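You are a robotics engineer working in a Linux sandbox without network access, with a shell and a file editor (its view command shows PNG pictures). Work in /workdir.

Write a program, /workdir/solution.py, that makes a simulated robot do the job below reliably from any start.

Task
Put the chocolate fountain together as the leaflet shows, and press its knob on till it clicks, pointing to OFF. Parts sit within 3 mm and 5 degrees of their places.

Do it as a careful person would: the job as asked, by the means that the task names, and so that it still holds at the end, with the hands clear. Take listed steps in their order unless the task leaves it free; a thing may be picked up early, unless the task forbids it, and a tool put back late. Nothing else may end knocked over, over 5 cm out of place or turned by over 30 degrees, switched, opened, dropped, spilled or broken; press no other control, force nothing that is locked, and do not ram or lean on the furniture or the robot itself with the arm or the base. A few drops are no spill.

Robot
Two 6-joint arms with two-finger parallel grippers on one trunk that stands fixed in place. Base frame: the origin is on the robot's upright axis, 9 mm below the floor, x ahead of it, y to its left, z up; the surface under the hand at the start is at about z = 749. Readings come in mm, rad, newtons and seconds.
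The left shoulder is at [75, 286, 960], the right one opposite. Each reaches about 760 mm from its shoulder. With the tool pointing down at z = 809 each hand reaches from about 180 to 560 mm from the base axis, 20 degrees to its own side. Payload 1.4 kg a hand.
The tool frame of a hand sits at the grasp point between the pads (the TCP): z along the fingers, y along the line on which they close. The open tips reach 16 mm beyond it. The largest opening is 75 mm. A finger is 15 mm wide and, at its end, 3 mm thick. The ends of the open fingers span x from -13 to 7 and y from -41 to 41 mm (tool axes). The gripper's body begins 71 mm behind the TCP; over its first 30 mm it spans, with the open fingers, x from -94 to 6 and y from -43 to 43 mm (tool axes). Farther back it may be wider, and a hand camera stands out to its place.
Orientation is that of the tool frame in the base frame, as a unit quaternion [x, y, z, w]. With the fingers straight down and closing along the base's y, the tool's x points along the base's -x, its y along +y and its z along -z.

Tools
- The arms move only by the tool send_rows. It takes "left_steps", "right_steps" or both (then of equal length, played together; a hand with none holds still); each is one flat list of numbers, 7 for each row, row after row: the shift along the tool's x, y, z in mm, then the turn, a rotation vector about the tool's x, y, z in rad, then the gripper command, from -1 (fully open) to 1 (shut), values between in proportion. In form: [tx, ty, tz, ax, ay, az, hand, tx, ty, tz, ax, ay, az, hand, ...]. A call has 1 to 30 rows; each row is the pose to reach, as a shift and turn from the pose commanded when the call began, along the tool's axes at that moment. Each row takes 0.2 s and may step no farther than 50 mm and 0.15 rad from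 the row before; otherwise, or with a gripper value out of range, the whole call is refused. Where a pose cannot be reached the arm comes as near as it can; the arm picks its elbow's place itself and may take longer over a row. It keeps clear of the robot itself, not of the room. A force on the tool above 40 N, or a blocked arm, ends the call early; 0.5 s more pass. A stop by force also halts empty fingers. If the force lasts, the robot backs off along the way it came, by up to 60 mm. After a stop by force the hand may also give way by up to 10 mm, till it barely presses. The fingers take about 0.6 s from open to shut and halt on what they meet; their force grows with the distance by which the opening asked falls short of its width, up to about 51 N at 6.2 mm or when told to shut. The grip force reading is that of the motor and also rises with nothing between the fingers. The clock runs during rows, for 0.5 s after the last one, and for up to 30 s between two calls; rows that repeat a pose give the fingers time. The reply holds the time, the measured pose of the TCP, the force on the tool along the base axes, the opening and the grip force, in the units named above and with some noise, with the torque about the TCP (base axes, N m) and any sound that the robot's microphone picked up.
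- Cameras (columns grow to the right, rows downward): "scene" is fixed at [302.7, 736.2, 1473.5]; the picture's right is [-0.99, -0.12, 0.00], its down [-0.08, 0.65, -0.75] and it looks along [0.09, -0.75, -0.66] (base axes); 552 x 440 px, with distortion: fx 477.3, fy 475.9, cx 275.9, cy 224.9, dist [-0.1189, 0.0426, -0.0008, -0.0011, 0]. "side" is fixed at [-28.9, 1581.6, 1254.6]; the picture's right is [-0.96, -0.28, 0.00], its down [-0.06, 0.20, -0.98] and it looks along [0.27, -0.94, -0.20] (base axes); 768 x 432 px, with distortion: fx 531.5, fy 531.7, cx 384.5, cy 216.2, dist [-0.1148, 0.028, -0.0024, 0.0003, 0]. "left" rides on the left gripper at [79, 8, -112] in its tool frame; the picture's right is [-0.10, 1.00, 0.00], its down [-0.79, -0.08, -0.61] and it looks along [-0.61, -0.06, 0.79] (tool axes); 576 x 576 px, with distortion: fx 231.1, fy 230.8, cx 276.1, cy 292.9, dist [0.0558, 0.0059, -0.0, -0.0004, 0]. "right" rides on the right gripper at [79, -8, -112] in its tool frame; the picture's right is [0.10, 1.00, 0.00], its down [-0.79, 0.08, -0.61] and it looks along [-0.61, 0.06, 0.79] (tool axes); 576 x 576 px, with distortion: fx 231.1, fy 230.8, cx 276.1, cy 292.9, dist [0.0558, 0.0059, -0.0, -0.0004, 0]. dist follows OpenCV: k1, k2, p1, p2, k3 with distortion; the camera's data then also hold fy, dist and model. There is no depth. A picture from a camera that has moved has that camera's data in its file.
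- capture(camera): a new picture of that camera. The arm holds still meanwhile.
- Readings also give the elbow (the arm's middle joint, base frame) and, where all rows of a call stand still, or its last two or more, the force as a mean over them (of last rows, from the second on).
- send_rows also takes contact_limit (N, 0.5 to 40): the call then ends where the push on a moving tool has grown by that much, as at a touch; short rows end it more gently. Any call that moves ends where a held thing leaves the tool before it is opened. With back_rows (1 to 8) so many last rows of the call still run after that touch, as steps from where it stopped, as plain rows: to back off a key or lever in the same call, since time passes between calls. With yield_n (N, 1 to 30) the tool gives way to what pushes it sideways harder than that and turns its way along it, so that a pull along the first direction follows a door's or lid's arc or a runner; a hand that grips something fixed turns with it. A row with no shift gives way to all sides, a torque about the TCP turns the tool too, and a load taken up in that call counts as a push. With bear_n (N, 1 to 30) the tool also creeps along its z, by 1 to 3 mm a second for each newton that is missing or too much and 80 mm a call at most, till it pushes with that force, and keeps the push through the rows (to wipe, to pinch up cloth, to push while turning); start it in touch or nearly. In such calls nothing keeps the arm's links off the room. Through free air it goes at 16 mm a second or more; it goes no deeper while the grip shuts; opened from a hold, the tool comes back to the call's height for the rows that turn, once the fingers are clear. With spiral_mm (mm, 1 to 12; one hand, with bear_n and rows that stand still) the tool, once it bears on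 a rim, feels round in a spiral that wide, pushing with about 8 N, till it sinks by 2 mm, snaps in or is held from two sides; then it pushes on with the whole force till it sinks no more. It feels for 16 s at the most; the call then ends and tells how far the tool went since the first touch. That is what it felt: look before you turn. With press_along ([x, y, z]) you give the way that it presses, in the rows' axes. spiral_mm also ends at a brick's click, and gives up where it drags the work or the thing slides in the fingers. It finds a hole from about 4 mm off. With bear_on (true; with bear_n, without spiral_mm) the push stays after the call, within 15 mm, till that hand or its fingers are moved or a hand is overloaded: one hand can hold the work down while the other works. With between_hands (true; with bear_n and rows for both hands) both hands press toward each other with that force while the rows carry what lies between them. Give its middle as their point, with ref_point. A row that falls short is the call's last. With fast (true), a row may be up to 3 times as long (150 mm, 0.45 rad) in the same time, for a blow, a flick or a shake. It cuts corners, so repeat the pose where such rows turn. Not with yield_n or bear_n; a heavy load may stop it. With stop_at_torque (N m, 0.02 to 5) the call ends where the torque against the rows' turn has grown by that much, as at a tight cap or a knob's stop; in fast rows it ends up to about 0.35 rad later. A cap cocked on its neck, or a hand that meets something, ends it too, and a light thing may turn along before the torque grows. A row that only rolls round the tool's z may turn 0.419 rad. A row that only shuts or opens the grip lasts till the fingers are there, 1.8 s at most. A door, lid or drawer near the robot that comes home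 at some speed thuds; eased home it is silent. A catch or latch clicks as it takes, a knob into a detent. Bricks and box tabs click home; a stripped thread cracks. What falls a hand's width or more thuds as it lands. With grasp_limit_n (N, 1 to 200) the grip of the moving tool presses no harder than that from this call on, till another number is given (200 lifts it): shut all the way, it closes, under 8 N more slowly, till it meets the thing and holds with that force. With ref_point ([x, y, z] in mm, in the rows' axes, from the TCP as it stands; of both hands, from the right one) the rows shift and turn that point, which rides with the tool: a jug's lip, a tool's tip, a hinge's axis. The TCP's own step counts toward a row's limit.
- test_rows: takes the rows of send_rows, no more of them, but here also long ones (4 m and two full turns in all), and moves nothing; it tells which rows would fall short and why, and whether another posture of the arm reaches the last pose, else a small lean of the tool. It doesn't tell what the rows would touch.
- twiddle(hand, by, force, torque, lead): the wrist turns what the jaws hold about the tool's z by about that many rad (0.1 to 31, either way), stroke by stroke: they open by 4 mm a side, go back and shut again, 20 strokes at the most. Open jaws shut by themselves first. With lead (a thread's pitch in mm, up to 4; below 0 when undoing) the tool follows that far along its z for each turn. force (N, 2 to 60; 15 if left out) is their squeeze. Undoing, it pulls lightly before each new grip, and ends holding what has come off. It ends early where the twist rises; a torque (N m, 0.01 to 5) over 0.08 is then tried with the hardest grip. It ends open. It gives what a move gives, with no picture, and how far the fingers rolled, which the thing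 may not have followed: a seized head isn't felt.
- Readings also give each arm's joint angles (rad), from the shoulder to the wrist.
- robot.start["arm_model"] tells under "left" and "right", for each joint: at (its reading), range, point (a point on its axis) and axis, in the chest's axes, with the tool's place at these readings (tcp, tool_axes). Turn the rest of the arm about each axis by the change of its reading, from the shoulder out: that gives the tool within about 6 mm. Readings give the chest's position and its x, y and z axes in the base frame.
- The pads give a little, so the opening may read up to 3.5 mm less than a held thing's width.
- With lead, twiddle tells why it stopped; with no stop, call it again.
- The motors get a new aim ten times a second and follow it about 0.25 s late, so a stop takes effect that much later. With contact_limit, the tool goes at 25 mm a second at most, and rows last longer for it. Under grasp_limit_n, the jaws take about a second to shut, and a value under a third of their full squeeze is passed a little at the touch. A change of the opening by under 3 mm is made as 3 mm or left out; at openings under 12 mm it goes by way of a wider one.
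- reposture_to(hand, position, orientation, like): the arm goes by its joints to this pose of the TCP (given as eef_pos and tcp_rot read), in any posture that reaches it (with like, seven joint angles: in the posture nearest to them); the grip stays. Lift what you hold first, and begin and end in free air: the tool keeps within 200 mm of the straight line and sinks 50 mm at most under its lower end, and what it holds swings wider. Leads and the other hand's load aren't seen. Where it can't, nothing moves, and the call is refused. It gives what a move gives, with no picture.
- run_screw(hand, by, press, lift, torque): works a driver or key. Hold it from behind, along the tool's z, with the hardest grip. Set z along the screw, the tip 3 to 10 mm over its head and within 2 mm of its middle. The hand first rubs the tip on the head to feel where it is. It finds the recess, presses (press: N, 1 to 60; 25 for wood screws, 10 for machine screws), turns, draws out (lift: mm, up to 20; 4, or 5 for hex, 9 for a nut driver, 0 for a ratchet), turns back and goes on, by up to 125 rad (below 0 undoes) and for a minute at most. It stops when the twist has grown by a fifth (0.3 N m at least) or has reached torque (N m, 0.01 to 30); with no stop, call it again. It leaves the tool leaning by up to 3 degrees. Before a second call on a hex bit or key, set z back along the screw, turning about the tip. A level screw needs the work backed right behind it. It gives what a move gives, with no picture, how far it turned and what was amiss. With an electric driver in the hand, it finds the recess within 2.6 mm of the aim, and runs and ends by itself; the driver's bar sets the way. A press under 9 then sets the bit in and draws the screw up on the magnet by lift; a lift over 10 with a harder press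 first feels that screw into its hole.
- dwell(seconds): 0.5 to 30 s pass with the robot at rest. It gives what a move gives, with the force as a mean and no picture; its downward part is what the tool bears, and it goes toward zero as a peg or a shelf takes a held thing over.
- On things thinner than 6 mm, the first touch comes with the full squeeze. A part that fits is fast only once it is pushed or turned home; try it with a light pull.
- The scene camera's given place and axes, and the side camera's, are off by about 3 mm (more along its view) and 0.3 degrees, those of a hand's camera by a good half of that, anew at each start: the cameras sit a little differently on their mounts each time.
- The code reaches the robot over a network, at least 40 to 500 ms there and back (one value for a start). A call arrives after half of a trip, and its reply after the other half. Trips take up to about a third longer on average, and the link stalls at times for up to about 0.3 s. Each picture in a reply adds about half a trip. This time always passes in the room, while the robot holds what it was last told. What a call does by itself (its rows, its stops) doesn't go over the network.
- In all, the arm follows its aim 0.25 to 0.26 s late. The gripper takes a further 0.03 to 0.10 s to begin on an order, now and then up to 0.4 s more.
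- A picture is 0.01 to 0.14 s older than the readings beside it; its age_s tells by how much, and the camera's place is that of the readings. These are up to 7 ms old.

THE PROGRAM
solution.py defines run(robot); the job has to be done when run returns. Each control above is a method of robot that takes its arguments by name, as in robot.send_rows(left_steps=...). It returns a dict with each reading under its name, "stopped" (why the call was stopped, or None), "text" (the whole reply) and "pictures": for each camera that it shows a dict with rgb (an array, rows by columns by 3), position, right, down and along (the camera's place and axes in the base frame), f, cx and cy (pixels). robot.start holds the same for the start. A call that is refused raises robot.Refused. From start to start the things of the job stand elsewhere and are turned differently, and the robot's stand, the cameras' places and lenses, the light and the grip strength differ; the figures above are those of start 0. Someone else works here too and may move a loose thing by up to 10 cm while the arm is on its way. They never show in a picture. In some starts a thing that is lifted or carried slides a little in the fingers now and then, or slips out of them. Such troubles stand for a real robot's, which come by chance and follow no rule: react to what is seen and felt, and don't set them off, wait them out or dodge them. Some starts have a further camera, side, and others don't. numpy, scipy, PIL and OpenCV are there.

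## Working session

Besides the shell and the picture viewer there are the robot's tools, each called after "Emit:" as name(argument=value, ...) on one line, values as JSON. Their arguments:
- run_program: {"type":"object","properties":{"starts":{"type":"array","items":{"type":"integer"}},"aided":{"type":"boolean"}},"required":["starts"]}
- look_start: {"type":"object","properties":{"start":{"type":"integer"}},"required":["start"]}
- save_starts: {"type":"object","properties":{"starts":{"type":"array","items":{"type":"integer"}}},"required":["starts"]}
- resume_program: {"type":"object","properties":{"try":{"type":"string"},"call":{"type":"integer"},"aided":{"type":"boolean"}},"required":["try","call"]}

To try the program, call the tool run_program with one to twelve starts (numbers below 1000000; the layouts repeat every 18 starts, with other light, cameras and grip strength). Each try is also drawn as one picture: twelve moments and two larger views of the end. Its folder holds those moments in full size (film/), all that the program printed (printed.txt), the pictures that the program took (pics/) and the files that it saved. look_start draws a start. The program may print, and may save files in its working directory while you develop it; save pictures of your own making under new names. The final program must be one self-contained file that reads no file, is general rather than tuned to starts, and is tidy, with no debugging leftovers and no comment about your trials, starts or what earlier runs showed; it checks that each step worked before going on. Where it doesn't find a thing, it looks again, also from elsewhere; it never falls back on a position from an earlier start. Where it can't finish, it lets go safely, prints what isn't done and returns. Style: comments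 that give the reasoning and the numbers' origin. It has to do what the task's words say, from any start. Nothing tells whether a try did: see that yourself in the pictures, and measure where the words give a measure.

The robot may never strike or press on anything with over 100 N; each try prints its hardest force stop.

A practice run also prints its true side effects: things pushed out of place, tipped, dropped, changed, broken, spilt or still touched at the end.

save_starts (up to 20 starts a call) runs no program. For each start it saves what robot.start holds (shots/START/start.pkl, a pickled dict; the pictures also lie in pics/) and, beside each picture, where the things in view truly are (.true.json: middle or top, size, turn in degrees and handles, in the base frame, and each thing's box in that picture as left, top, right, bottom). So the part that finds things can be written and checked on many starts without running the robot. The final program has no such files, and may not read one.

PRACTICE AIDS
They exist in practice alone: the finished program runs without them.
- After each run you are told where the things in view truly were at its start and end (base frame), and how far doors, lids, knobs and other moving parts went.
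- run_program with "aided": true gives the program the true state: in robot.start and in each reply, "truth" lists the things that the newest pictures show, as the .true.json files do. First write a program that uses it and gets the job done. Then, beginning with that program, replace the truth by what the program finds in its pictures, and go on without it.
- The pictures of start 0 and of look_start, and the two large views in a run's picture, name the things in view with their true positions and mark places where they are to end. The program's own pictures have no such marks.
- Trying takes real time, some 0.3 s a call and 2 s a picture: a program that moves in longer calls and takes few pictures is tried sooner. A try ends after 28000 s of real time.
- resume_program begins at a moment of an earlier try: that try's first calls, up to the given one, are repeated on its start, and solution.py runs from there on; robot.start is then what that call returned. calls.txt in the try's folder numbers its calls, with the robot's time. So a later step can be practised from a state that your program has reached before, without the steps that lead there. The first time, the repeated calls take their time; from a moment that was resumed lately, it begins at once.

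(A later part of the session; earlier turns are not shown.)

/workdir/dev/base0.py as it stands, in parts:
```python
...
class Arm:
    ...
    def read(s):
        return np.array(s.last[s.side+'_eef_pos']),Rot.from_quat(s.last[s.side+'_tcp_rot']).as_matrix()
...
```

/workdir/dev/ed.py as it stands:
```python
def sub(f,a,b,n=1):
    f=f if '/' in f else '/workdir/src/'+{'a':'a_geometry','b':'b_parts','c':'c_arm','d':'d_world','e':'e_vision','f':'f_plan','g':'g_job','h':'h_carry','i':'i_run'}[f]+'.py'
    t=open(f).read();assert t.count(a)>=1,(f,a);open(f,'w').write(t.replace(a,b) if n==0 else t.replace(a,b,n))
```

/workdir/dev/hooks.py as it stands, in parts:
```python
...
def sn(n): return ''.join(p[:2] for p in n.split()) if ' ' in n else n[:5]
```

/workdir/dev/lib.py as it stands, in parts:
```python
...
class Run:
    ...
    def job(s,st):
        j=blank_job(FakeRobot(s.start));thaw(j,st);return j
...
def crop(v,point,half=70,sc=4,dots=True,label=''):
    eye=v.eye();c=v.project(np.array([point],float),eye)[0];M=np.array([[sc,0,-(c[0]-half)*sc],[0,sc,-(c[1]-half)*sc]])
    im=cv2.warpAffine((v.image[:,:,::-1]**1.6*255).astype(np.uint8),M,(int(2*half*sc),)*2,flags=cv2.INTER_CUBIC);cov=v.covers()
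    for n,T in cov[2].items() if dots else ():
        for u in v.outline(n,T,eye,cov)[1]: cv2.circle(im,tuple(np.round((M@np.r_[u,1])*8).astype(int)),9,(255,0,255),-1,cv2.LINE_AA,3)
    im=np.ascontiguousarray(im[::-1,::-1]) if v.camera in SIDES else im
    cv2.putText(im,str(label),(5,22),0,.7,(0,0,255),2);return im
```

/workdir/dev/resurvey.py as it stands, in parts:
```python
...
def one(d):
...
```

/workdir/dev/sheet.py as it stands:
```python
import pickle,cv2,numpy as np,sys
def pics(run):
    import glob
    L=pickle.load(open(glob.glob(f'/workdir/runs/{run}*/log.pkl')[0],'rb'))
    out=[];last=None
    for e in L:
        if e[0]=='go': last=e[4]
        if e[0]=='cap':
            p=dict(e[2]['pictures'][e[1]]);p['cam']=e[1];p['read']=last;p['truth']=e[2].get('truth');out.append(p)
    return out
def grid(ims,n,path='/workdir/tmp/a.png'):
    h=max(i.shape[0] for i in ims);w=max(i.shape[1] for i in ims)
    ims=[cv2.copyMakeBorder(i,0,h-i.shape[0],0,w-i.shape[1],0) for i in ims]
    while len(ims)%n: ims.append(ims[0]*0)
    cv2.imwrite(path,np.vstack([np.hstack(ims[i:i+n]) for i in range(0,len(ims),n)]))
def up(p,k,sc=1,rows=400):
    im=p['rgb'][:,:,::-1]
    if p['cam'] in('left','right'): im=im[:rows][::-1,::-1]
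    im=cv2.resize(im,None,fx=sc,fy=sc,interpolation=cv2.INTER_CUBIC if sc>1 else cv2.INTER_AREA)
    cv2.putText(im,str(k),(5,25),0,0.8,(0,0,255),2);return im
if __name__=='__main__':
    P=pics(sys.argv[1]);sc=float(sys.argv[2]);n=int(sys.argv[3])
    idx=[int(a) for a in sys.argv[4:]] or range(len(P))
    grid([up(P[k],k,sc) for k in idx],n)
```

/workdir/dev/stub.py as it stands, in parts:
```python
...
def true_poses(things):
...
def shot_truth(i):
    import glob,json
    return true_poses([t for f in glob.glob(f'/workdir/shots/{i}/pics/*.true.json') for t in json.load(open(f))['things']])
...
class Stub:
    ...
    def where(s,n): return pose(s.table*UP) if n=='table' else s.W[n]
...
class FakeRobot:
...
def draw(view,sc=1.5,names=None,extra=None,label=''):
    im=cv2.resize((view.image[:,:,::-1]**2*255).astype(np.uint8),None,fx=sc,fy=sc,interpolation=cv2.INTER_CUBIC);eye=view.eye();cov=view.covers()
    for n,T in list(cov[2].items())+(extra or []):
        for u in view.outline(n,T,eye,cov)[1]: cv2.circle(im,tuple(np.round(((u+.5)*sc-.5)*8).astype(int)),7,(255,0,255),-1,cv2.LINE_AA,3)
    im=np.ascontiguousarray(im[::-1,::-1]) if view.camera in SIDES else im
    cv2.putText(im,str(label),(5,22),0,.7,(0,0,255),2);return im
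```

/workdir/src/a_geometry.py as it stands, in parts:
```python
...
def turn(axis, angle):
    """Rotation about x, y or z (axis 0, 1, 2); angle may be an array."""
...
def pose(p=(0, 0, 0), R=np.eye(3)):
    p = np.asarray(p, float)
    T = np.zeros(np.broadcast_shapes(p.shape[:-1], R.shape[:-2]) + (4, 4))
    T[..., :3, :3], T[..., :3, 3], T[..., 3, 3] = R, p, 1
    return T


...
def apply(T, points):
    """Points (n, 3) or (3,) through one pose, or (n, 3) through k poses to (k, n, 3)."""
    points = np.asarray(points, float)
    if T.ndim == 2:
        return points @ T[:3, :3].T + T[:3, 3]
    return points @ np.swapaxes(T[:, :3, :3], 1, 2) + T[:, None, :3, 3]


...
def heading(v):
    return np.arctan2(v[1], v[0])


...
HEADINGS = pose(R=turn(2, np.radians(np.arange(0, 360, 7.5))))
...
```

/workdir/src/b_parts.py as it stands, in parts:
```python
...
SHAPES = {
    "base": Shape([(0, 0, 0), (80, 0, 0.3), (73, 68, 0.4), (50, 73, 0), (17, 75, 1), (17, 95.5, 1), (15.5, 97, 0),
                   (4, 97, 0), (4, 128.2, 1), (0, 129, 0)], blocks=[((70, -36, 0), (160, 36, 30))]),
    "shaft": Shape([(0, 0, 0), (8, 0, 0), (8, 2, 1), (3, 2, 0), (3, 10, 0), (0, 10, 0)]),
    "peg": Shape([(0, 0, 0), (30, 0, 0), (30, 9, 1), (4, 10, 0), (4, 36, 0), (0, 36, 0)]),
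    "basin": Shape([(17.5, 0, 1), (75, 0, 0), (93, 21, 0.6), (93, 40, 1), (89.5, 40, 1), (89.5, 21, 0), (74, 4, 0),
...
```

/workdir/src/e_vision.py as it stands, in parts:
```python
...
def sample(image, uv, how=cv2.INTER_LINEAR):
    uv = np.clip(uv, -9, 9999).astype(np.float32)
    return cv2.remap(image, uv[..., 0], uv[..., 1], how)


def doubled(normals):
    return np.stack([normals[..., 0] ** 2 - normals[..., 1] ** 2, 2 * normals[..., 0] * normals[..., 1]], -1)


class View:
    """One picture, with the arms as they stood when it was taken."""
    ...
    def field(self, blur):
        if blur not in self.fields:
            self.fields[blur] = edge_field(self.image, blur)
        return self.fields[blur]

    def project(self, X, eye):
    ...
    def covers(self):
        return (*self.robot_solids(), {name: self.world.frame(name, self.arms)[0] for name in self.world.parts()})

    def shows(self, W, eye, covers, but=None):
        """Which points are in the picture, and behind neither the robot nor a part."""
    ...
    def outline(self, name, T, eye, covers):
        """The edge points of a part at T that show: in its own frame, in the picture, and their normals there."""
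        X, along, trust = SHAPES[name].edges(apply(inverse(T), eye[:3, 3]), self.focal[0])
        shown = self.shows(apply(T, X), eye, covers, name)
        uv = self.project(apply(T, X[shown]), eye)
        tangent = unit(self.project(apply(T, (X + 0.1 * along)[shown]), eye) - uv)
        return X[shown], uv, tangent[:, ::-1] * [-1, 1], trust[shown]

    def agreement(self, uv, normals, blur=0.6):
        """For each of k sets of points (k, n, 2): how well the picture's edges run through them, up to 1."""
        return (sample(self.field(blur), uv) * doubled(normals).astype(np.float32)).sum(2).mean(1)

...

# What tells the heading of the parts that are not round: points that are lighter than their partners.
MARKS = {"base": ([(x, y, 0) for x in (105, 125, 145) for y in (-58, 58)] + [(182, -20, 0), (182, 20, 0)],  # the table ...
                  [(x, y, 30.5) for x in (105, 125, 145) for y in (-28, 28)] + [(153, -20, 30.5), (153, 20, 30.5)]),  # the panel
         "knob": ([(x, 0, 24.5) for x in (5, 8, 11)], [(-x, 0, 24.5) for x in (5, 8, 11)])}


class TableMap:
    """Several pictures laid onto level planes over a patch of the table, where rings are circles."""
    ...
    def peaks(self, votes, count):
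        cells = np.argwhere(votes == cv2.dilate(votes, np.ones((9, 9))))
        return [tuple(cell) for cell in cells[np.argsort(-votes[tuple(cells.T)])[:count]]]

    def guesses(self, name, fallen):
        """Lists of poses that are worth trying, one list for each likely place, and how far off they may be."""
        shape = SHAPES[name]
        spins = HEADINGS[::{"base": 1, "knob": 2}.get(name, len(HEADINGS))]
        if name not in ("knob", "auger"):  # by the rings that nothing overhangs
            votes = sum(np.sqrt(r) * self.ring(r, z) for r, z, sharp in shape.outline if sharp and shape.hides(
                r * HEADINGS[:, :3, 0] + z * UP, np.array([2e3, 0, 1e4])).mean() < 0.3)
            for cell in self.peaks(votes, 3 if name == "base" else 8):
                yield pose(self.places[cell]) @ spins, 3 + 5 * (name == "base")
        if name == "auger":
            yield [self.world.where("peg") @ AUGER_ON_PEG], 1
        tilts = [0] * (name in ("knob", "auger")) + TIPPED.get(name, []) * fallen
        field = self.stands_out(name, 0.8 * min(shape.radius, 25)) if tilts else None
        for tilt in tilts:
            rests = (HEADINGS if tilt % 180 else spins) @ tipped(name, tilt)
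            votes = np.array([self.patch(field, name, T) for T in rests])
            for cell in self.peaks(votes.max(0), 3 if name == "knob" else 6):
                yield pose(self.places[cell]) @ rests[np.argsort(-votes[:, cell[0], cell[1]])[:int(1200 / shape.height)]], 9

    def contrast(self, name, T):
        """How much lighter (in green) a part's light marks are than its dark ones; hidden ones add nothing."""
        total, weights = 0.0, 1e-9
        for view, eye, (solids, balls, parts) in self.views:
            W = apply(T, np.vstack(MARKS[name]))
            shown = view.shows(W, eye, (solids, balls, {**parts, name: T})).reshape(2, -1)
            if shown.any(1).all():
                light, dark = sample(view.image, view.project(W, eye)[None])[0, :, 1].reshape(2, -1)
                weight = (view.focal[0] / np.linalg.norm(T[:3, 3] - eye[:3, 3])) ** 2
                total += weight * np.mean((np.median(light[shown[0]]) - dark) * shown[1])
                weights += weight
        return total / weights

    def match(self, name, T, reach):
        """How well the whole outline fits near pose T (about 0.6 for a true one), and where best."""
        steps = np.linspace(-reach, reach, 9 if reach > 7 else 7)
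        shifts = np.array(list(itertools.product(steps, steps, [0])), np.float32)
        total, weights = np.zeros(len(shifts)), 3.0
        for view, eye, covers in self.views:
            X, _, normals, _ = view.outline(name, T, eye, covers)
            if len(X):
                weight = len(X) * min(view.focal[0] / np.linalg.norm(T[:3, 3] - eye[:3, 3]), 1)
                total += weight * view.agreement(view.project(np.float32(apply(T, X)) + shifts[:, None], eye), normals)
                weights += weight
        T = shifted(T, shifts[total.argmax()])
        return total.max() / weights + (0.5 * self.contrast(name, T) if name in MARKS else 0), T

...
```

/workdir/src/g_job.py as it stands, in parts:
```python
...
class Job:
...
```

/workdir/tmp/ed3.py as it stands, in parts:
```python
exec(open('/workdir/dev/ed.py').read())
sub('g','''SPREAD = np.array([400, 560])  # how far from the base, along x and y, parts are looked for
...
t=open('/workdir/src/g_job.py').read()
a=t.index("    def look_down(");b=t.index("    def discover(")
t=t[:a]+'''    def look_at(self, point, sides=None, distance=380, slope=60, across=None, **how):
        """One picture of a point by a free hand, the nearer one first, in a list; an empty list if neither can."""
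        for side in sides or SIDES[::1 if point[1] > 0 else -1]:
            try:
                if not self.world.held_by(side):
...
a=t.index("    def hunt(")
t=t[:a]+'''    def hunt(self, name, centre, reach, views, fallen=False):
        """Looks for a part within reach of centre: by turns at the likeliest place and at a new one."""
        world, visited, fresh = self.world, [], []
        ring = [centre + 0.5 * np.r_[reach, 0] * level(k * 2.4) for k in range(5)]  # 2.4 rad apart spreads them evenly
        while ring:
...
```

```bash
cd /workdir && cat dev/hooks.py dev/stub.py dev/trace.py; cat > tmp/f2.py <<'E'
exec(open('/workdir/dev/lib.py').read())
for st in (27,):
    R=Run(f'023_start{st}');n=sorted(R.state)[1];j=R.job(R.state[n]);w=j.world
    V=[R.view(k) for k in range(10)]
    for v in V: v.world=w
    T=true_poses(R.start['truth'])['base'];print('true',T[:3,3],np.degrees(heading(T[:,0])),'believed',w.where('base')[:3,3])
    T[:3,3]=w.where('base')[:3,3];c=T[:3,3]
    w.parent.pop('base');M=TableMap(w,V,c[:2]-200,c[:2]+200)
    for view,eye,(s,b,p) in M.views:
        W=apply(T,np.vstack(MARKS['base']));sh=view.shows(W,eye,(s,b,{**p,'base':T}))
        print(view.camera,sh.astype(int),(100*sample(view.image,view.project(W,eye)[None])[0,:,1]).astype(int))
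    print(M.contrast('base',T))
    cv2.imwrite('tmp/a.png',grid([crop(v,c,100,1.5) for v in V],5))
E
python3 tmp/f2.py
```

```text
# ======== dev hooks
import pickle, time, traceback
np.set_printoptions(precision=1,suppress=True,linewidth=190)
LOG=[];SNAP=[];STATE={}
class Spy:
    def __init__(s,r): s.r=r;s.start=r.start;s.Refused=r.Refused;s.n=0;s.last=r.start;s.truth=r.start.get('truth');s.t=0;LOG.append(('start',r.start))
    def __getattr__(s,name):
        if name.startswith('__'): raise AttributeError(name)
        def f(**kw):
            s.n+=1;out=getattr(s.r,name)(**kw)
            if name=='capture': LOG.append(('cap',kw['camera'],out,s.n));s.truth=out.get('truth')
            elif name!='test_rows':
                LOG.append(('go',name,kw,s.n,out));s.last=out;s.t=out.get('clock',s.t)
                extra=[l for l in out['text'].split('\n') if not l.startswith(('left_','right_','chest','clock')) and 'joints allow' not in l and 'mean' not in l]
                if extra or out['stopped']: print('   [call',s.n,name,extra,out['stopped'],']')
            for t in out.get('truth') or ():
                n=TN.get(t['name']);job=s.__dict__.get('job')
                if n and job:
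                    c=np.array(t['centre']);was=s.__dict__.setdefault('was',{})
                    if job.world.parent.get(n) in SIDES: was.pop(n,None);continue
                    if n in was and np.linalg.norm(c-was[n])>4: print('   ** MOVED at call',s.n,n,was[n],'->',c,'tilt',t['tilt'])
                    was[n]=c
            return out
        return f
def save(): pickle.dump(LOG,open('log.pkl','wb'));pickle.dump(SNAP,open('snap.pkl','wb'));pickle.dump(STATE,open('state.pkl','wb'))
def freeze(job):
    w={k:copy.deepcopy(v) for k,v in job.world.__dict__.items() if k!='arms'}
    a={s:{k:copy.deepcopy(v) for k,v in A.__dict__.items() if k not in('robot','reply')} for s,A in job.arms.items()}
    j={k:copy.deepcopy(v) for k,v in job.__dict__.items() if k not in('robot','arms','world')}
    return w,a,j
def thaw(job,st):
    job.world.__dict__.update(copy.deepcopy(st[0]));job.__dict__.update(copy.deepcopy(st[2]))
    for s in SIDES: job.arms[s].__dict__.update(copy.deepcopy(st[1][s]))
def blank_job(robot):
    job=Job.__new__(Job);job.robot=robot;job.arms={s:Arm.__new__(Arm) for s in SIDES}
    for A in job.arms.values(): A.robot=robot;A.reply=getattr(robot,'start',None)
    job.world=World.__new__(World);job.world.arms=job.arms;return job
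def sn(n): return ''.join(p[:2] for p in n.split()) if ' ' in n else n[:5]
TN={'fountain base':'base','fountain basin':'basin','long column tube':'long tube','medium column tube':'medium tube','short column tube':'short tube','large fountain tier':'large tier','medium fountain tier':'medium tier','small fountain tier':'small tier','fountain crown':'crown','drying peg':'peg','fountain knob':'knob','fountain auger':'auger'}
def true_poses(things):
    W={}
    for t in things:
        if t['name'] in TN:
            n=TN[t['name']];c=np.array(t['centre'],float);c[2]=t['foot_top_z'][0];y=np.radians(t['yaw'])
            if n=='base': W[n]=pose(c+40*level(y+np.pi/2),turn(2,y-np.pi/2));W['shaft']=W[n]@SHAFT_ON_BASE
            else: W[n]=pose(c,turn(2,y+np.pi/2))
    if 'auger' in W and 'peg' not in W: W['peg']=shifted(W['auger'],-10*UP)
    return W
def shot_truth(i):
    import glob,json
    return true_poses([t for f in glob.glob(f'/workdir/shots/{i}/pics/*.true.json') for t in json.load(open(f))['things']])
class StubArm:
    def __init__(s,q): s.q=q;s.gap=75
class Stub:
    def __init__(s,W,cal=None,arms=None):
        s.W=W;s.table=W['base'][2,3];s.cal=cal or {k:np.zeros(21) for k in SIDES}
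        s.arms=arms or {k:StubArm(PARK) for k in SIDES}
        P=[(-80,400),(-80,-400),(160,400),(160,-400)]
        for n,T in W.items(): P+=list(apply(T,SHAPES[n].skin)[:,:2])
        P+=list(apply(W['base'],[(160,36,0),(160,-36,0)])[:,:2])
        s.F=ConvexHull(P).equations;s.F2=ConvexHull(P[4:]).equations
    def mount(s,side): return pose((80,8.5,-113.2),rotation((-.4965,-.5476,1.6021))) if side=='left' else pose((77.7,-7.9,-113.1),rotation((-.5335,-.4838,1.4158)))
    unseen=0
    def where(s,n): return pose(s.table*UP) if n=='table' else s.W[n]
    def poses(s): return s.W
    def held_by(s,p): return []
    def fence(s): return s.F
    def patch(s): return s.F2
    def G(s,side): x=s.cal[side];return pose(ROOT[side]+x[15:18],rotation(x[12:15]))@pose(-ROOT[side])
    def dq(s,side,q): x=s.cal[side];return x[:6]+np.r_[0,x[18:21],0,0]*joint_loads(side,q,Arm.EMPTY)
    def links(s,side,q):
        p,a,T=chain(side,q+s.dq(side,q));G=s.G(side);return apply(G,p),a@G[:3,:3].T,G@T
    def tool(s,side,q): return s.links(side,q)[2]
    def joints(s,side,T):
        t=backward(side,inverse(s.G(side))@T);q=t-s.cal[side][:6]
        for _ in range(2): q=t-s.dq(side,q)
        return q
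STACK={'basin':(75,70),'auger':(97,45),'long tube':(79,222),'large tier':(129,175),'medium tube':(165,138),'medium tier':(195,109),'short tube':(227,77),'small tier':(245,59),'crown':(273,31)}

CAL0={'left':np.array([-0.0051, 0.0008, 0.0195, -0.0822, -0.0377, 0.004, -0.0003, -0.0001, -0.0001, -0.3141, -0.0052, 0.2565, 0.0002, -0.0173, -0.0008, -16.0637, -2.3244, 3.5176, 0.0011, -0.0014, 0.0099]),
'right':np.array([0.0045, 0.0003, 0.0021, 0.0093, 0.0246, 0.0069, -0.0006, 0.0001, 0.0002, 0.7459, -0.1403, -1.1667, 0.0039, -0.0159, 0.0007, 1.9736, 2.1114, -3.2904, 0.0008, 0.0, 0.0068])}

class FakeRobot:
    def __init__(s,start): s.start=start
def draw(view,sc=1.5,names=None,extra=None,label=''):
    im=cv2.resize((view.image[:,:,::-1]**2*255).astype(np.uint8),None,fx=sc,fy=sc,interpolation=cv2.INTER_CUBIC);eye=view.eye();cov=view.covers()
    for n,T in list(cov[2].items())+(extra or []):
        for u in view.outline(n,T,eye,cov)[1]: cv2.circle(im,tuple(np.round(((u+.5)*sc-.5)*8).astype(int)),7,(255,0,255),-1,cv2.LINE_AA,3)
    im=np.ascontiguousarray(im[::-1,::-1]) if view.camera in SIDES else im
    cv2.putText(im,str(label),(5,22),0,.7,(0,0,255),2);return im
def _wrap(cls,name,after=None,before=None):
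    f=getattr(cls,name)
    def g(self,*a,**k):
        if before: before(self,*a,**k)
        r=f(self,*a,**k)
        if after: after(self,r,*a,**k)
        return r
    setattr(cls,name,g)
def _p(job,*a): print(f'{job.robot.n:4d} {job.robot.t:5.0f}s',*a)
def _errs(job,names=None):
    if not job.robot.truth: return ''
    out=[];w=job.world;E={}
    for t in job.robot.truth:
        n=TN.get(t['name'])
        if n in w.parts():
            T=w.where(n);c=apply(T,(40*(n=='base'),0,SHAPES[n].height/2));E[n]=c-t['centre']
    if not E: return ''
    m=np.median(list(E.values()),0)
    return ' |'+''.join(f' {sn(n)}{(e-m).round()}' for n,e in E.items() if np.abs(e-m).max()>(3.5 if w.parent[n]=='table' else 2))
def _before_look(job,cam,*a,**k): job.robot.pre=freeze(job)
def _after_look(job,v,cam,*a,**k):
    post=freeze(job);post[0].pop('P');job.robot.pre[0]['P']=job.robot.pre[0]['P'].astype(np.float64)
    SNAP.append((job.robot.n,cam,job.robot.pre,post))
    _p(job,f'look#{len(SNAP)-1}',cam,' '.join(f'{sn(n)}:{a*100:.0f}/{b}' for n,(a,b) in v.seen.items() if b>=20),_errs(job))
_wrap(Job,'look',_after_look,_before_look)
def _after_ease(job,r,side,*a,**k):
    A=job.arms[side];h=job.world.held_by(side);x=''
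    if h and h[0] in STEPS and STEPS[h[0]][0] in job.world.parent:
        d=inverse(seat(job.world,h[0]))@job.world.where(h[0])
        if np.hypot(*d[:2,3])<30: x=f'rel {d[:3,3]} lean {lean(d):.1f}'+(f' yaw {np.degrees(heading(d[:,0])):.1f}' if h[0]=='knob' else '')
    _p(job,'  ease',side,r,x,'trim',(1000*A.trim).round(),'F',A.force)
_wrap(Job,'ease',_after_ease)
def _mark(tag):
    def f(o,*a,**k):
        job=getattr(o,'job',o);c=(o.name,o.side,{**vars(o.move),'grasp':vars(o.grasp)},a) if job is not o else a
        STATE[job.robot.n]=STATE.get(job.robot.n) or (*freeze(job),tag,c)
        _p(job,tag.upper(),*((o.name,o.side,f'p{o.grasp.pitch} y{np.degrees(heading(o.move.put[:,0])):.0f} w{o.grasp.width} c{o.move.cost:.0f}') if job is not o else a),f'cpu {time.process_time():.0f}')
    return f
for _n in('survey','find_again'): _wrap(Job,_n,None,_mark(_n))
for _n in('fit','take','set_down','press','give_up','rub','drag','lose'): _wrap(Carry,_n,None,_mark(_n))
_tb=turn_base
def turn_base(job): _mark('turn_base')(job);job.robot.job=job;return _tb(job)
_asm=bring
def bring(job,name,later=None): _mark('assemble')(job,name);job.robot.job=job;return _asm(job,name,later)
_wrap(Arm,'set_gap',lambda A,r,mm,**k:print(f'{A.robot.n:4d}          gap',mm,'->',A.gap))
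_find=TableMap.find
def _f(self,names,*a,**k):
    r=list(_find(self,names,*a,**k));print('      find',' '.join(f'{sn(n)}:{s:.2f}@{T[0,3]:.0f},{T[1,3]:.0f}' for s,n,T in r));return iter(r)
TableMap.find=_f
_ti=Trouble.__init__
def _t(self,*a): print('   !! Trouble',*a);_ti(self,*a)
Trouble.__init__=_t
_run=run
def run(robot):
    robot=Spy(robot);np.set_printoptions(precision=1,suppress=True,linewidth=190)
    try: (globals().get('main') or _run)(robot)
    except Exception: print(traceback.format_exc())
    print('END',robot.n,robot.t,'cpu',time.process_time());save();print('\n'*3000)
true [500.  79. 735.] 13.000000000000005 believed [491.5  79.4 737.5]
left [0 1 1 1 1 1 0 0 1 1 1 1 1 1 1 1] [87 60 56 56 62 64 53 57 55 54 60 65 55 55 56 57]
right [1 0 1 0 1 0 0 0 1 0 1 1 1 1 1 1] [63 96 58 83 64 75 54 56 55 83 65 70 56 55 54 55]
right [0 0 0 0 0 0 0 0 0 0 0 0 0 0 0 0] [37 96 38 95 37 92 37 37 50 92 36 77 38 58 37 43]
right [1 0 1 0 1 0 0 0 1 0 1 0 1 0 1 0] [59  0 54  0 59  0 42 50 51  0 62  0 52  0 50 53]
right [1 0 1 0 1 0 0 0 1 0 1 1 1 1 1 1] [68 97 63 99 68 86 58 70 76 88 69 79 59 59 58 59]
right [1 0 1 0 1 1 0 0 1 1 1 1 1 1 1 1] [61 88 55 79 61 64 55 55 54 60 67 71 54 55 54 55]
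left [0 0 0 0 0 1 0 0 0 0 0 0 0 1 1 1] [92 96 90 94 82 73 83 71 84 89 66 78 67 58 63 66]
left [0 1 1 1 1 1 0 0 1 1 1 1 1 1 1 1] [76 55 52 52 58 59 53 51 51 50 67 73 51 50 51 53]
left [0 1 0 1 0 1 0 0 0 1 1 1 1 1 1 1] [89 55 86 54 82 59 53 39 84 49 62 69 51 51 49 52]
left [1 1 1 1 1 1 1 1 1 1 1 1 1 1 1 1] [62 59 57 56 63 65 56 56 58 56 65 66 58 56 56 58]
0.013920880542877651Traceback (most recent call last):
  File "/workdir/tmp/f2.py", line 13, in <module>
    cv2.imwrite('tmp/a.png',grid([crop(v,c,100,1.5) for v in V],5))
    ~~~~~~~~~~~^^^^^^^^^^^^^^^^^^^^^^^^^^^^^^^^^^^^^^^^^^^^^^^^^^^^
cv2.error: OpenCV(4.12.0) /io/opencv/modules/imgcodecs/src/loadsave.cpp:1146: error: (-215:Assertion failed) !_img.empty() in function 'imwrite'
```

```bash
cd /workdir && cat dev/sheet.py | head -30; cat dev/show.py; python3 - <<'E'
exec(open('/workdir/dev/lib.py').read())
R=Run('023_start27');print([t for t in R.start['truth'] if 'base' in t['name']])
E
```

```text
import pickle,cv2,numpy as np,sys
def pics(run):
    import glob
    L=pickle.load(open(glob.glob(f'/workdir/runs/{run}*/log.pkl')[0],'rb'))
    out=[];last=None
    for e in L:
        if e[0]=='go': last=e[4]
        if e[0]=='cap':
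            p=dict(e[2]['pictures'][e[1]]);p['cam']=e[1];p['read']=last;p['truth']=e[2].get('truth');out.append(p)
    return out
def grid(ims,n,path='/workdir/tmp/a.png'):
    h=max(i.shape[0] for i in ims);w=max(i.shape[1] for i in ims)
    ims=[cv2.copyMakeBorder(i,0,h-i.shape[0],0,w-i.shape[1],0) for i in ims]
    while len(ims)%n: ims.append(ims[0]*0)
    cv2.imwrite(path,np.vstack([np.hstack(ims[i:i+n]) for i in range(0,len(ims),n)]))
def up(p,k,sc=1,rows=400):
    im=p['rgb'][:,:,::-1]
    if p['cam'] in('left','right'): im=im[:rows][::-1,::-1]
    im=cv2.resize(im,None,fx=sc,fy=sc,interpolation=cv2.INTER_CUBIC if sc>1 else cv2.INTER_AREA)
    cv2.putText(im,str(k),(5,25),0,0.8,(0,0,255),2);return im
if __name__=='__main__':
    P=pics(sys.argv[1]);sc=float(sys.argv[2]);n=int(sys.argv[3])
    idx=[int(a) for a in sys.argv[4:]] or range(len(P))
    grid([up(P[k],k,sc) for k in idx],n)
exec(open('/workdir/dev/lib.py').read())
# python3 dev/show.py RUNDIR scale ncol k[:part[:half]] ...
R=Run(sys.argv[1]);sc=float(sys.argv[2]);ims=[]
for a in sys.argv[4:]:
    a=a.split(':');v=R.view(int(a[0]))
    if len(a)>1:
        n=a[1].replace('_',' ');half=int(a[2]) if len(a)>2 else 70
        ims.append(crop(v,apply(v.world.where(n),UP*SHAPES[n].height/2),half,sc*70/half,len(a)<4,a[0]))
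    else: ims.append(draw(v,sc,label=a[0]))
grid(ims,int(sys.argv[3]))
[{'name': 'fountain base', 'centre': [539.0, 88.0, 799.0], 'size': [160.0, 240.0, 129.0], 'yaw': 103.0, 'tilt': 0, 'foot_top_z': [735.0, 864.0]}]
```

```bash
cd /workdir && sed -i "s/cv2.imwrite('tmp\/a.png',grid(\(.*\),5))/grid(\1,5)/" tmp/f2.py && python3 tmp/f2.py >/dev/null
```

```text
(no output)
```

View /workdir/tmp/a.png

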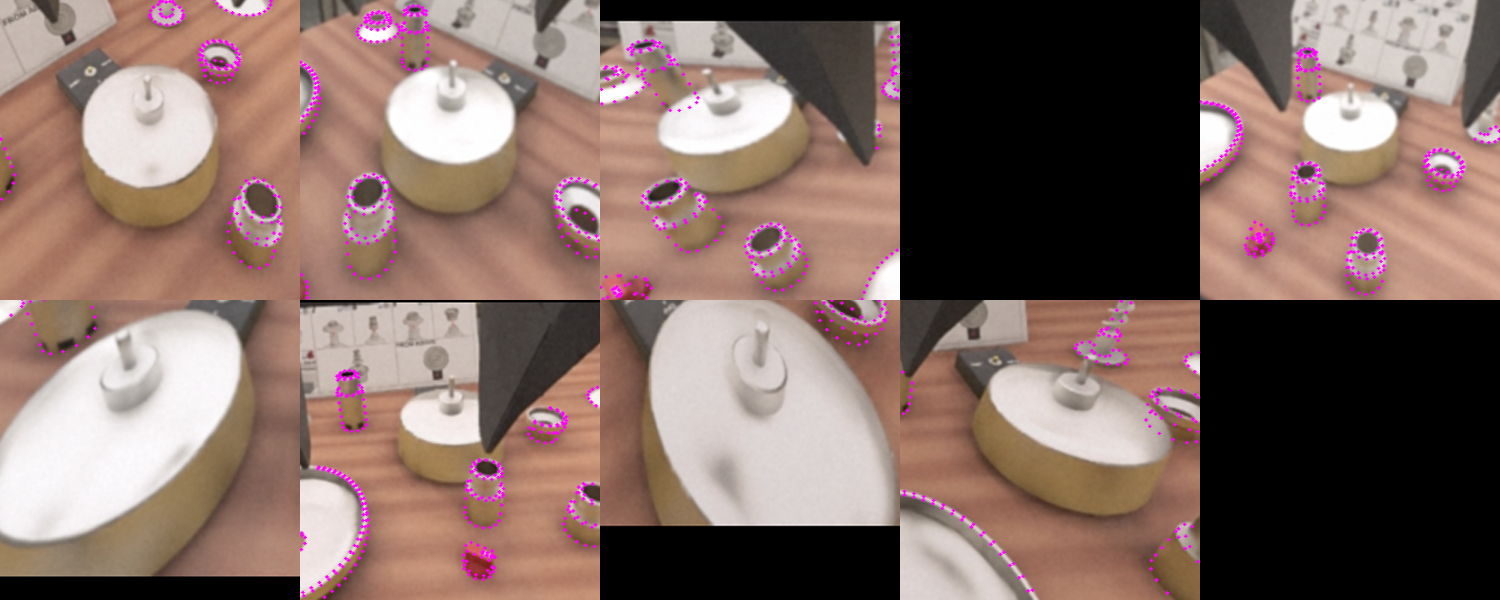

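```bash
cd /workdir && sed -n 228,300p tmp/src_v2/e_vision.py; cat > tmp/f2.py <<'E'
exec(open('/workdir/dev/lib.py').read())
for st in (27,31):
    R=Run(f'023_start{st}');n=sorted(R.state)[1];j=R.job(R.state[n]);w=j.world
    V=[R.view(k) for k in range(10)]
    for v in V: v.world=w
    T=true_poses(R.start['truth'])['base'];print('true',T[:3,3],np.degrees(heading(T[:,0])),'believed',w.where('base')[:3,3],np.degrees(heading(w.where('base')[:,0])))
    c=w.where('base')[:3,3]
    w.parent.pop('base');M=TableMap(w,V,c[:2]-200,c[:2]+200)
    o=[]
    for H in HEADINGS:
        T=pose(c)@H;tot=np.zeros(2);W=np.zeros(2)
        for view,eye,cov in M.views:
            X,uv,nr,_=view.outline('base',T,eye,cov)
            if len(X):
                a=(sample(view.field(.6),uv[None])[0]*doubled(nr)).sum(1);p=np.hypot(X[:,0],X[:,1])>81;k=min(view.focal[0]/np.linalg.norm(c-eye[:3,3]),1)
                tot+=k*np.array([a[p].sum(),a[~p].sum()]);W+=k*np.array([p.sum(),(~p).sum()])
        o.append(f'{np.degrees(heading(H[:,0])):.0f}:{100*tot[0]/W[0]:.0f}/{W[0]:.0f}|{100*tot[1]/W[1]:.0f}/{W[1]:.0f}')
    print(' '.join(o))
E
python3 tmp/f2.py
```

```text
        return sum(cv2.filter2D(self.fields[height][..., i], -1, kernel[..., i]) for i in (0, 1))

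    def redness(self):
        red = self.blend(14, lambda flat: (flat[..., :1] - flat[..., 1:2]) / (flat[..., :1] + flat[..., 1:2] + 0.1))[..., 0]
        return cv2.GaussianBlur(red, (0, 0), 5) - cv2.GaussianBlur(red, (0, 0), 18)

    def candidates(self, name, count):
        shape = SHAPES[name]
        if name == "knob":
            votes = self.redness()
        else:  # the rings that nothing overhangs
            votes = sum(np.sqrt(r) * self.ring(r, z) for r, z, sharp in shape.outline if sharp and shape.hides(
                r * HEADINGS[:, :3, 0] + z * UP, np.array([2e3, 0, 1e4])).mean() < 0.3)
        peaks = np.argwhere(votes == cv2.dilate(votes, np.ones((9, 9))))
        return [self.places[i, j].astype(float) for i, j in peaks[np.argsort(-votes[tuple(peaks.T)])[:count]]]

    def match(self, name, T, reach=3.0):
        """How well the whole outline fits near pose T (about 0.5 for a true one), and where best."""
        steps = np.linspace(-reach, reach, 7)
        shifts = np.array(list(itertools.product(steps, steps, [0])))
        total, weights = np.zeros(len(shifts)), 3.0
        for view, eye, covers in self.views:
            X, _, normals, _ = view.outline(name, T, eye, covers)
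            if len(X):
                weight = len(X) * min(view.focal[0] / np.linalg.norm(T[:3, 3] - eye[:3, 3]), 1)
                total += weight * view.agreement(view.project(apply(T, X) + shifts[:, None], eye), normals)
                weights += weight
        return total.max() / weights, shifted(T, shifts[total.argmax()])

    def contrast(self, T, bright, dark):
        """How much lighter (in green) the points bright are than the points dark, on a part at T."""
        total, weights = 0.0, 1e-9
        for view, eye, (solids, _, _) in self.views:
            W = apply(T, bright + dark)
            uv = view.project(W, eye)
            if view.within(uv).all() and not any(behind_planes(W, eye[:3, 3], planes).any() for planes in solids):
                green = sample(view.image, uv[None])[0, :, 1]
                weight = (view.focal[0] / np.linalg.norm(W[0] - eye[:3, 3])) ** 2
                total += weight * (green[:len(bright)].mean() - green[len(bright):].mean())
                weights += weight
        return total / weights

    def match_turned(self, name, place):
        """The same for the base, whose panel is black, and the knob, whose mark is white."""
        if name == "base":
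            spots = [(x, y, 0) for x in (105, 140) for y in (-55, 55)], [(x, y, 30) for x in (100, 148) for y in (-24, 24)]
        else:
            spots = [(x, 0, 24) for x in (5, 8, 11)], [(-x, 0, 24) for x in (5, 8, 11)]

        def tried(T, reach):
            score, T = self.match(name, T, reach)
            return score + 0.5 * self.contrast(T, *spots), T

        size = SHAPES[name].span
        best = [tried(pose(place) @ spin, 3 + size / 30) for spin in HEADINGS[::1 if size > 50 else 2]]
        for kept, step, reach in ((3, 0.05, 3), (1, 0.017, 1.5)):
            best = [tried(T @ pose(R=turn(2, k * step)), reach)
                    for _, T in sorted(best, key=first)[-kept:] for k in range(-2, 3)]
        return max(best, key=first)

    def find(self, names):
        """(score, name, pose) for each part, best first; no two are put in the same place."""
        found = []
        for name in names:
            turned = name in ("base", "knob")
            for place in self.candidates(name, 3 if turned else 8):
                score, T = self.match_turned(name, place) if turned else self.match(name, pose(place))
                found.append((score, name, T))
        taken = {name: T for name, T in self.world.poses().items() if self.world.parent[name] == "table"}
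        for score, name, T in sorted(found, key=first, reverse=True):
            if name not in taken and all(np.linalg.norm(T[:2, 3] - U[:2, 3]) > 0.8 * (SHAPES[name].radius + SHAPES[other].radius)
                                         for other, U in taken.items()):
                taken[name] = T
true [500.  79. 735.] 13.000000000000005 believed [491.5  79.4 737.5] 145.57902869173938
0:9/128|65/424 7:15/126|64/424 15:22/126|64/424 23:9/124|64/423 30:3/121|64/427 38:3/117|64/420 45:2/116|64/419 53:3/111|64/417 60:-2/97|65/416 68:-2/107|65/414 75:2/98|65/411 82:-1/97|65/411 90:1/106|65/409 98:5/101|65/410 105:6/99|65/410 112:4/98|65/410 120:2/95|65/410 128:1/91|65/411 135:-1/89|65/409 142:1/86|65/408 150:0/81|65/406 158:-3/86|65/406 165:-2/91|65/405 172:-1/95|65/404 180:-3/85|65/402 -173:-4/87|65/403 -165:1/94|64/405 -158:2/87|64/407 -150:-4/76|65/407 -142:-5/72|64/406 -135:-3/74|64/409 -128:-5/75|65/408 -120:-3/85|65/407 -112:-2/98|65/408 -105:-3/111|65/405 -98:-0/122|65/406 -90:-3/121|66/406 -83:-3/128|66/401 -75:4/124|66/403 -67:1/116|66/406 -60:-8/103|66/407 -53:-0/97|65/409 -45:8/89|65/411 -38:1/105|65/415 -30:1/114|65/418 -22:1/116|65/421 -15:1/120|64/423 -8:0/126|65/426
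true [ 486.7 -207.4  740. ] -11.000000000000004 believed [ 483.5 -216.   737.4] 170.13752439284846
0:5/85|68/413 7:1/84|67/413 15:-5/85|68/413 23:-1/84|67/410 30:-2/92|68/409 38:-0/98|68/407 45:-2/95|68/407 53:-1/75|68/407 60:-9/77|68/405 68:7/106|68/403 75:6/104|68/405 82:-4/105|68/402 90:-2/121|68/401 98:-4/118|68/400 105:-0/113|67/398 112:-2/114|68/395 120:-3/108|67/393 128:-4/98|67/395 135:-3/90|68/391 142:-3/91|68/388 150:-4/84|68/388 158:-4/88|68/389 165:-1/92|69/388 172:1/92|69/389 180:1/75|69/391 -173:-3/67|69/392 -165:-5/64|69/392 -158:-3/75|68/395 -150:-4/75|68/395 -142:-4/79|68/396 -135:-4/80|68/395 -128:3/78|68/396 -120:-1/81|68/394 -112:3/90|68/394 -105:3/85|68/396 -98:5/95|68/395 -90:4/93|68/397 -83:1/99|68/399 -75:1/98|68/402 -67:2/119|67/405 -60:3/126|67/407 -53:1/134|68/408 -45:-1/130|67/410 -38:-3/129|68/415 -30:0/123|67/412 -22:8/115|68/415 -15:15/104|67/415 -8:11/99|67/416
```

```bash
cd /workdir && cat > tmp/f3.py <<'E'
exec(open('/workdir/dev/lib.py').read())
rows=[]
for i in range(134):
    S=pickle.load(open(f'shots/{i}/start.pkl','rb'));job=Job(FakeRobot(S));w=job.world;W=shot_truth(i)
    v=View(w,'scene',S['pictures']['scene']);eye=v.eye();s,b,p=v.covers()
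    X=apply(W['base'],np.vstack(MARKS['base']));sh=v.shows(X,eye,(s,b,W)).reshape(2,-1)
    if sh.sum(1).min()<2: continue
    c=sample(v.image,v.project(X,eye)[None])[0].reshape(2,-1,3)
    L,D=np.median(c[0][sh[0]],0),np.median(c[1][sh[1]],0);rows.append((L.max()-D.max(),i,(100*L).round(),(100*D).round()))
rows.sort(key=first)
for r in rows[:14]+rows[14::12]: print(f'{r[0]:.2f}',*r[1:])
print(len(rows))
E
python3 tmp/f3.py
```

```text
-0.08 77 [65. 55. 49.] [73. 65. 59.]
-0.07 31 [68. 54. 47.] [75. 62. 56.]
0.05 74 [82. 70. 61.] [77. 68. 61.]
0.06 113 [62. 58. 50.] [57. 56. 53.]
0.06 117 [65. 60. 52.] [59. 59. 59.]
0.06 86 [67. 62. 52.] [61. 59. 58.]
0.07 39 [67. 55. 51.] [60. 57. 56.]
0.07 58 [70. 58. 51.] [63. 56. 53.]
0.08 91 [80. 68. 50.] [72. 62. 50.]
0.08 2 [81. 72. 67.] [72. 68. 66.]
0.09 127 [70. 67. 50.] [61. 61. 58.]
0.09 89 [69. 65. 53.] [60. 59. 57.]
0.09 99 [69. 65. 55.] [60. 57. 55.]
0.09 21 [67. 60. 53.] [57. 56. 55.]
0.10 69 [65. 57. 47.] [56. 55. 54.]
0.12 55 [66. 60. 53.] [54. 54. 53.]
0.14 42 [69. 64. 61.] [51. 53. 55.]
0.16 33 [73. 68. 53.] [57. 57. 56.]
0.17 100 [75. 63. 59.] [58. 53. 54.]
0.18 92 [76. 68. 63.] [59. 57. 56.]
0.20 16 [78. 71. 56.] [58. 58. 57.]
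0.22 1 [82. 78. 66.] [59. 60. 58.]
0.23 5 [81. 73. 56.] [58. 58. 56.]
0.28 47 [82. 80. 71.] [52. 54. 53.]
131
```

```bash
cd /workdir
python3 - <<'E'
exec(open('/workdir/dev/ed.py').read())
sub('e','''# What tells the heading of the parts that are not round: points that are lighter than their partners.
MARKS = {"base": ([(x, y, 0) for x in (105, 125, 145) for y in (-58, 58)] + [(182, -20, 0), (182, 20, 0)],  # the table ...
                  [(x, y, 30.5) for x in (105, 125, 145) for y in (-28, 28)] + [(153, -20, 30.5), (153, 20, 30.5)]),  # the panel
         "knob": ([(x, 0, 24.5) for x in (5, 8, 11)], [(-x, 0, 24.5) for x in (5, 8, 11)])}
''','''# Besides its edges, this tells the heading of a part that is not round: a blend of red, green and blue, points
# that have much of it and points that have little. Wood lies round the grey panel; the red fin has a white mark.
MARKS = {"base": ((2, 0, -1), [(x, y, 0) for x in (105, 125, 145) for y in (-58, 58)] + [(182, -20, 0), (182, 20, 0)],
                  [(x, y, 30.5) for x in (105, 125, 145) for y in (-28, 28)] + [(153, -20, 30.5), (153, 20, 30.5)]),
         "knob": ((0, 1, 0), [(x, 0, 24.5) for x in (5, 8, 11)], [(-x, 0, 24.5) for x in (5, 8, 11)])}
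''')
sub('e','''        spins = HEADINGS[::{"base": 1, "knob": 2}.get(name, len(HEADINGS))]
''','''        spins = HEADINGS[::2] if name == "knob" else HEADINGS[:1]
''')
sub('e','''            for cell in self.peaks(votes, 3 if name == "base" else 8):
                yield pose(self.places[cell]) @ spins, 3 + 5 * (name == "base")
''','''            places = [pose(self.places[cell]) for cell in self.peaks(votes, 8)]
            if name == "base":
                best = max((self.match(name, T, 8) for T in places), key=first)[1]
                yield best @ pose(R=turn(2, np.radians(np.arange(0, 360, 3)))), 0
            else:
                yield from (([T], 3) for T in places)
''')
sub('e','''        """How much lighter (in green) a part's light marks are than its dark ones; hidden ones add nothing."""
        total, weights = 0.0, 1e-9
        for view, eye, (solids, balls, parts) in self.views:
            W = apply(T, np.vstack(MARKS[name]))
''','''        """How much a part's two kinds of MARKS differ; hidden ones add nothing."""
        W, total, weights = apply(T, np.vstack(MARKS[name][1:])), 0.0, 1e-9
        for view, eye, (solids, balls, parts) in self.views:
''')
sub('e','''sample(view.image, view.project(W, eye)[None])[0, :, 1].reshape(2, -1)''','''(sample(view.image, view.project(W, eye)[None]) @ MARKS[name][0]).reshape(2, -1)''')
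sub('e','''        steps = np.linspace(-reach, reach, 9 if reach > 7 else 7)
''','''        steps = np.unique(np.linspace(-reach, reach, 9 if reach > 7 else 7))
''')
sub('e','''                weight = len(X) * min(view.focal[0] / np.linalg.norm(T[:3, 3] - eye[:3, 3]), 1)
                total += weight * view.agreement(view.project(np.float32(apply(T, X)) + shifts[:, None], eye), normals)
                weights += weight
''','''                weight = min(view.focal[0] / np.linalg.norm(T[:3, 3] - eye[:3, 3]), 1)
                total += weight * len(X) * view.agreement(view.project(np.float32(apply(T, X)) + shifts[:, None], eye), normals)
                # The panel's faint edges only add, or the best heading would be the one that hides them.
                weights += weight * np.sum(np.hypot(X[:, 0], X[:, 1]) < SHAPES[name].radius + 1)
''')
E
ls runs | tr '\n' ' '; time python3 dev/resurvey.py '023*' '021*'
```

```text
002_start5 003_start0 004_start0 005_start0 006_start0 007_start0 014_start0 015_start0 015_start1 015_start3 016_start4 016_start8 017_start0 017_start1 017_start2 018_start1 018_start3 018_start4 018_start6 018_start7 018_start8 019_start2 020_start2 021_start18 021_start20 021_start21 021_start22 021_start23 021_start26 021_start27 021_start28 021_start30 021_start31 021_start32 021_start34 022_start23 022_start27 022_start31 023_start23 023_start27 023_start31 023_start34 023_start23 off [-4.7  0.4  3.4] scale 0.2 turn -1.4 resid 0.7 yaw -0.3 -0.2 shares 74 85 81 85 85 82 84 80 74 73 56s
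023_start27 off [-9.1  1.3  2.2] scale -0.2 turn 2.3 resid 0.6 yaw -0.3 2.7 shares 79 74 73 73 70 71 83 76 80 85 57s
023_start31 off [-2.31762846 -6.06556871 -4.11420517] scale 0.2 turn 1.8 resid 0.8 yaw -0.5 9.5 shares 75 82 78 78 79 79 82 79 73 70 59s
023_start34 off [ 1.24936257 -0.22662571 -1.24974233] scale 1.5 turn -1.5 resid 0.9 yaw -0.4 -0.2 shares 84 72 71 76 73 68 80 78 88 84 59s
021_start18 off [-6.22072916 -2.25295577 -1.02329582] scale 0.4 turn 1.3 resid 1.0 yaw -0.3 0.2 shares 75 83 74 79 81 77 80 88 73 79 61s
021_start20 off [ 1.63843331  2.8139692  -1.90885956] scale 0.8 turn 2.3 resid 0.9 yaw 0.1 -4.1 shares 82 87 78 81 80 81 78 78 83 79 60s
021_start21 the large tier is nowhere to be seen off [ 2.5152385   9.08650643 -0.24316783] scale -1.6 turn 8.8 resid 1.1 yaw 0.4 5.6 shares 75 71 72 71 61 71 76 66 75 57 60 70 61s
021_start22 off [-3.46102945 -2.83639213  1.30588329] scale 1.0 turn -4.3 resid 0.7 yaw -0.4 0.7 shares 79 92 85 85 88 83 90 88 87 76 56s
021_start23 off [-3.08718755 -0.42121813  2.78175105] scale 1.4 turn -1.6 resid 0.6 yaw -0.3 0.1 shares 75 85 82 84 85 83 86 84 74 72 61s
021_start26 off [-2.93592193  0.04121266 -0.14168376] scale -0.5 turn -0.3 resid 0.8 yaw 0.4 -2.5 shares 86 84 75 84 80 69 79 85 84 83 60s
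021_start27 off [-8.40664351  0.22155052  1.70056408] scale 0.7 turn 4.0 resid 0.7 yaw -0.6 0.7 shares 78 76 68 78 73 74 80 76 84 83 58s
021_start28 off [ 1.32719661 -2.55498321 -0.72206173] scale 0.8 turn 2.2 resid 0.7 yaw -0.5 1.6 shares 84 86 72 74 80 78 77 78 84 82 60s
021_start30 off [-5.07466183 -0.7425444   1.60072416] scale 1.8 turn -1.7 resid 0.6 yaw -0.3 0.6 shares 80 84 82 78 84 82 86 87 77 74 57s
021_start31 off [-1.13434649 -6.00543608 -4.57848228] scale -0.1 turn 0.7 resid 0.7 yaw 0.1 2.7 shares 74 83 79 84 78 77 83 80 72 73 58s
021_start32 off [-2.77211364  0.21915428 -1.52512769] scale 1.3 turn -4.6 resid 0.6 yaw -0.0 -0.0 shares 84 84 82 84 87 82 85 82 87 85 59s
021_start34 off [ 1.15415725 -1.07904977 -1.37394525] scale 1.3 turn -2.6 resid 0.7 yaw -0.4 0.7 shares 84 72 71 74 78 69 80 79 87 84 59s
real	7m56.271s
user	15m12.568s
sys	0m16.113s
```

```bash
cd /workdir && cat dev/lg; dev/lg 021_start21 0 30 | cut -c1-230; python3 - <<'E'
exec(open('/workdir/dev/lib.py').read())
print({n:T[:3,3].round() for n,T in shot_truth(21).items()})
E
```

```text
#!/bin/bash
# dev/lg RUNDIR from to [width]: log lines between call numbers
awk -v a=$2 -v b=$3 '/^ *[0-9]+ /{n=$1} n>=a && n<=b && NF' /workdir/runs/$1/printed.txt | sed '/^Traceback/,$d' | sed -E 's/ +/ /g; s/\. / /g; s/\.\]/]/g; s/\[ /[/g; s/ \| *$//' | cut -c1-${4:-170}
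 0 0s SURVEY cpu 0
 find basin:0.78@302,337 base:0.58@404,166
 3 8s look#0 left base:58/176 basin:98/135
 6 17s look#1 right base:68/156 basin:80/177
 8 22s look#2 right base:77/59 basin:73/136
 10 25s look#3 right base:26/20
 14 35s look#4 left base:51/163
 16 38s look#5 left base:48/47
 18 42s look#6 left base:74/169 basin:95/176
 20 44s look#7 left base:44/101
 22 48s look#8 left base:53/115 basin:95/185
 24 51s look#9 left base:26/39
 find basin:0.85@307,332 smti:0.73@518,373 base:0.65@411,154 meti:0.64@429,-35 lati:0.56@343,-249
 find knob:0.60@247,-14 peg:0.59@611,-76 shtu:0.55@323,-68 lotu:0.50@539,201 metu:0.44@560,26 crown:0.38@701,-53
 find basin:0.86@306,333 smti:0.74@518,373 meti:0.73@429,-36 base:0.67@411,155 lati:0.64@343,-248
 find peg:0.60@611,-76 knob:0.59@247,-14 shtu:0.54@323,-68 lotu:0.51@540,202 metu:0.44@560,26 crown:0.38@701,-53
 find basin:0.86@306,333 smti:0.74@518,374 meti:0.73@429,-36 base:0.67@411,155 lati:0.64@343,-249
 find peg:0.60@611,-75 knob:0.59@247,-14 shtu:0.54@322,-67 lotu:0.51@540,202 metu:0.44@560,26 crown:0.38@701,-53
 find crown:0.39@702,-54
 27 88s look#10 right base:36/36 peg:100/26 auger:57/48 lotu:51/56 metu:58/65 smti:66/41
 find crown:0.38@703,-55
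 30 98s look#11 left base:64/26 peg:100/20 auger:45/45 lotu:63/61 lati:84/63 metu:65/59 meti:89/92 shtu:62/59
 find crown:0.40@704,-53
{'base': array([409., 146., 731.]), 'shaft': array([288., 121., 761.]), 'basin': array([304., 326., 731.]), 'long tube': array([538., 194., 731.]), 'large tier': array([ 339., -257.,  731.]), 'medium tube': array([558.,  17., 731.]), 'medium tier': array([426., -44., 731.]), 'short tube': array([319., -76., 731.]), 'small tier': array([515., 366., 731.]), 'crown': array([702., -62., 731.]), 'auger': array([609., -85., 741.]), 'knob': array([244., -22., 731.]), 'peg': array([609., -85., 731.])}
```

```bash
cd /workdir && cat > tmp/f4.py <<'E'
import sys
src=open('/workdir/dev/resurvey.py').read().split("if __name__")[0];exec(src)
_find=TableMap.find
def _f(self,names,*a,**k):
    t=time.time();r=list(_find(self,names,*a,**k));print(f'{time.time()-t:.1f}s find',' '.join(f'{sn(n)}:{s:.2f}@{T[0,3]:.0f},{T[1,3]:.0f}' for s,n,T in r));global M;M=self;return iter(r)
TableMap.find=_f
print(one(sys.argv[1]))
grid([draw(v,.8,label=k) for k,(v,_,_) in enumerate(M.views)],4)
E
python3 tmp/f4.py 021_start21
```

```text
0.7s find basin:0.78@302,337
6.1s find basin:0.86@305,333 base:0.84@411,155 smti:0.73@514,375 meti:0.63@431,-35 lati:0.18@576,446
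7.0s find knob:0.61@248,-16 peg:0.59@611,-74 shtu:0.55@323,-68 lotu:0.51@538,203 metu:0.44@560,27 crown:0.31@569,448
6.3s find base:0.94@410,155 basin:0.86@305,333 smti:0.74@515,375 meti:0.74@430,-36 lati:0.18@578,446
7.2s find peg:0.61@612,-74 knob:0.59@248,-15 shtu:0.54@323,-68 lotu:0.51@539,204 metu:0.44@560,27 crown:0.32@569,449
6.4s find base:0.94@410,156 basin:0.86@305,333 meti:0.73@430,-36 smti:0.73@515,375 lati:0.18@577,448
7.4s find peg:0.61@612,-74 knob:0.59@247,-14 shtu:0.54@323,-67 lotu:0.51@539,204 metu:0.44@560,28 crown:0.31@569,450
0.8s find lati:0.20@697,-46
0.9s find lati:0.17@577,448
0.9s find lati:0.17@576,448
0.9s find lati:0.17@576,448
1.0s find lati:0.17@576,448
021_start21 the large tier is nowhere to be seen off [ 2.5  9.1 -0.2] scale -1.6 turn 8.8 resid 1.1 yaw 0.4 5.6 shares 75 71 72 71 61 71 76 66 75 57 60 70 58s
```

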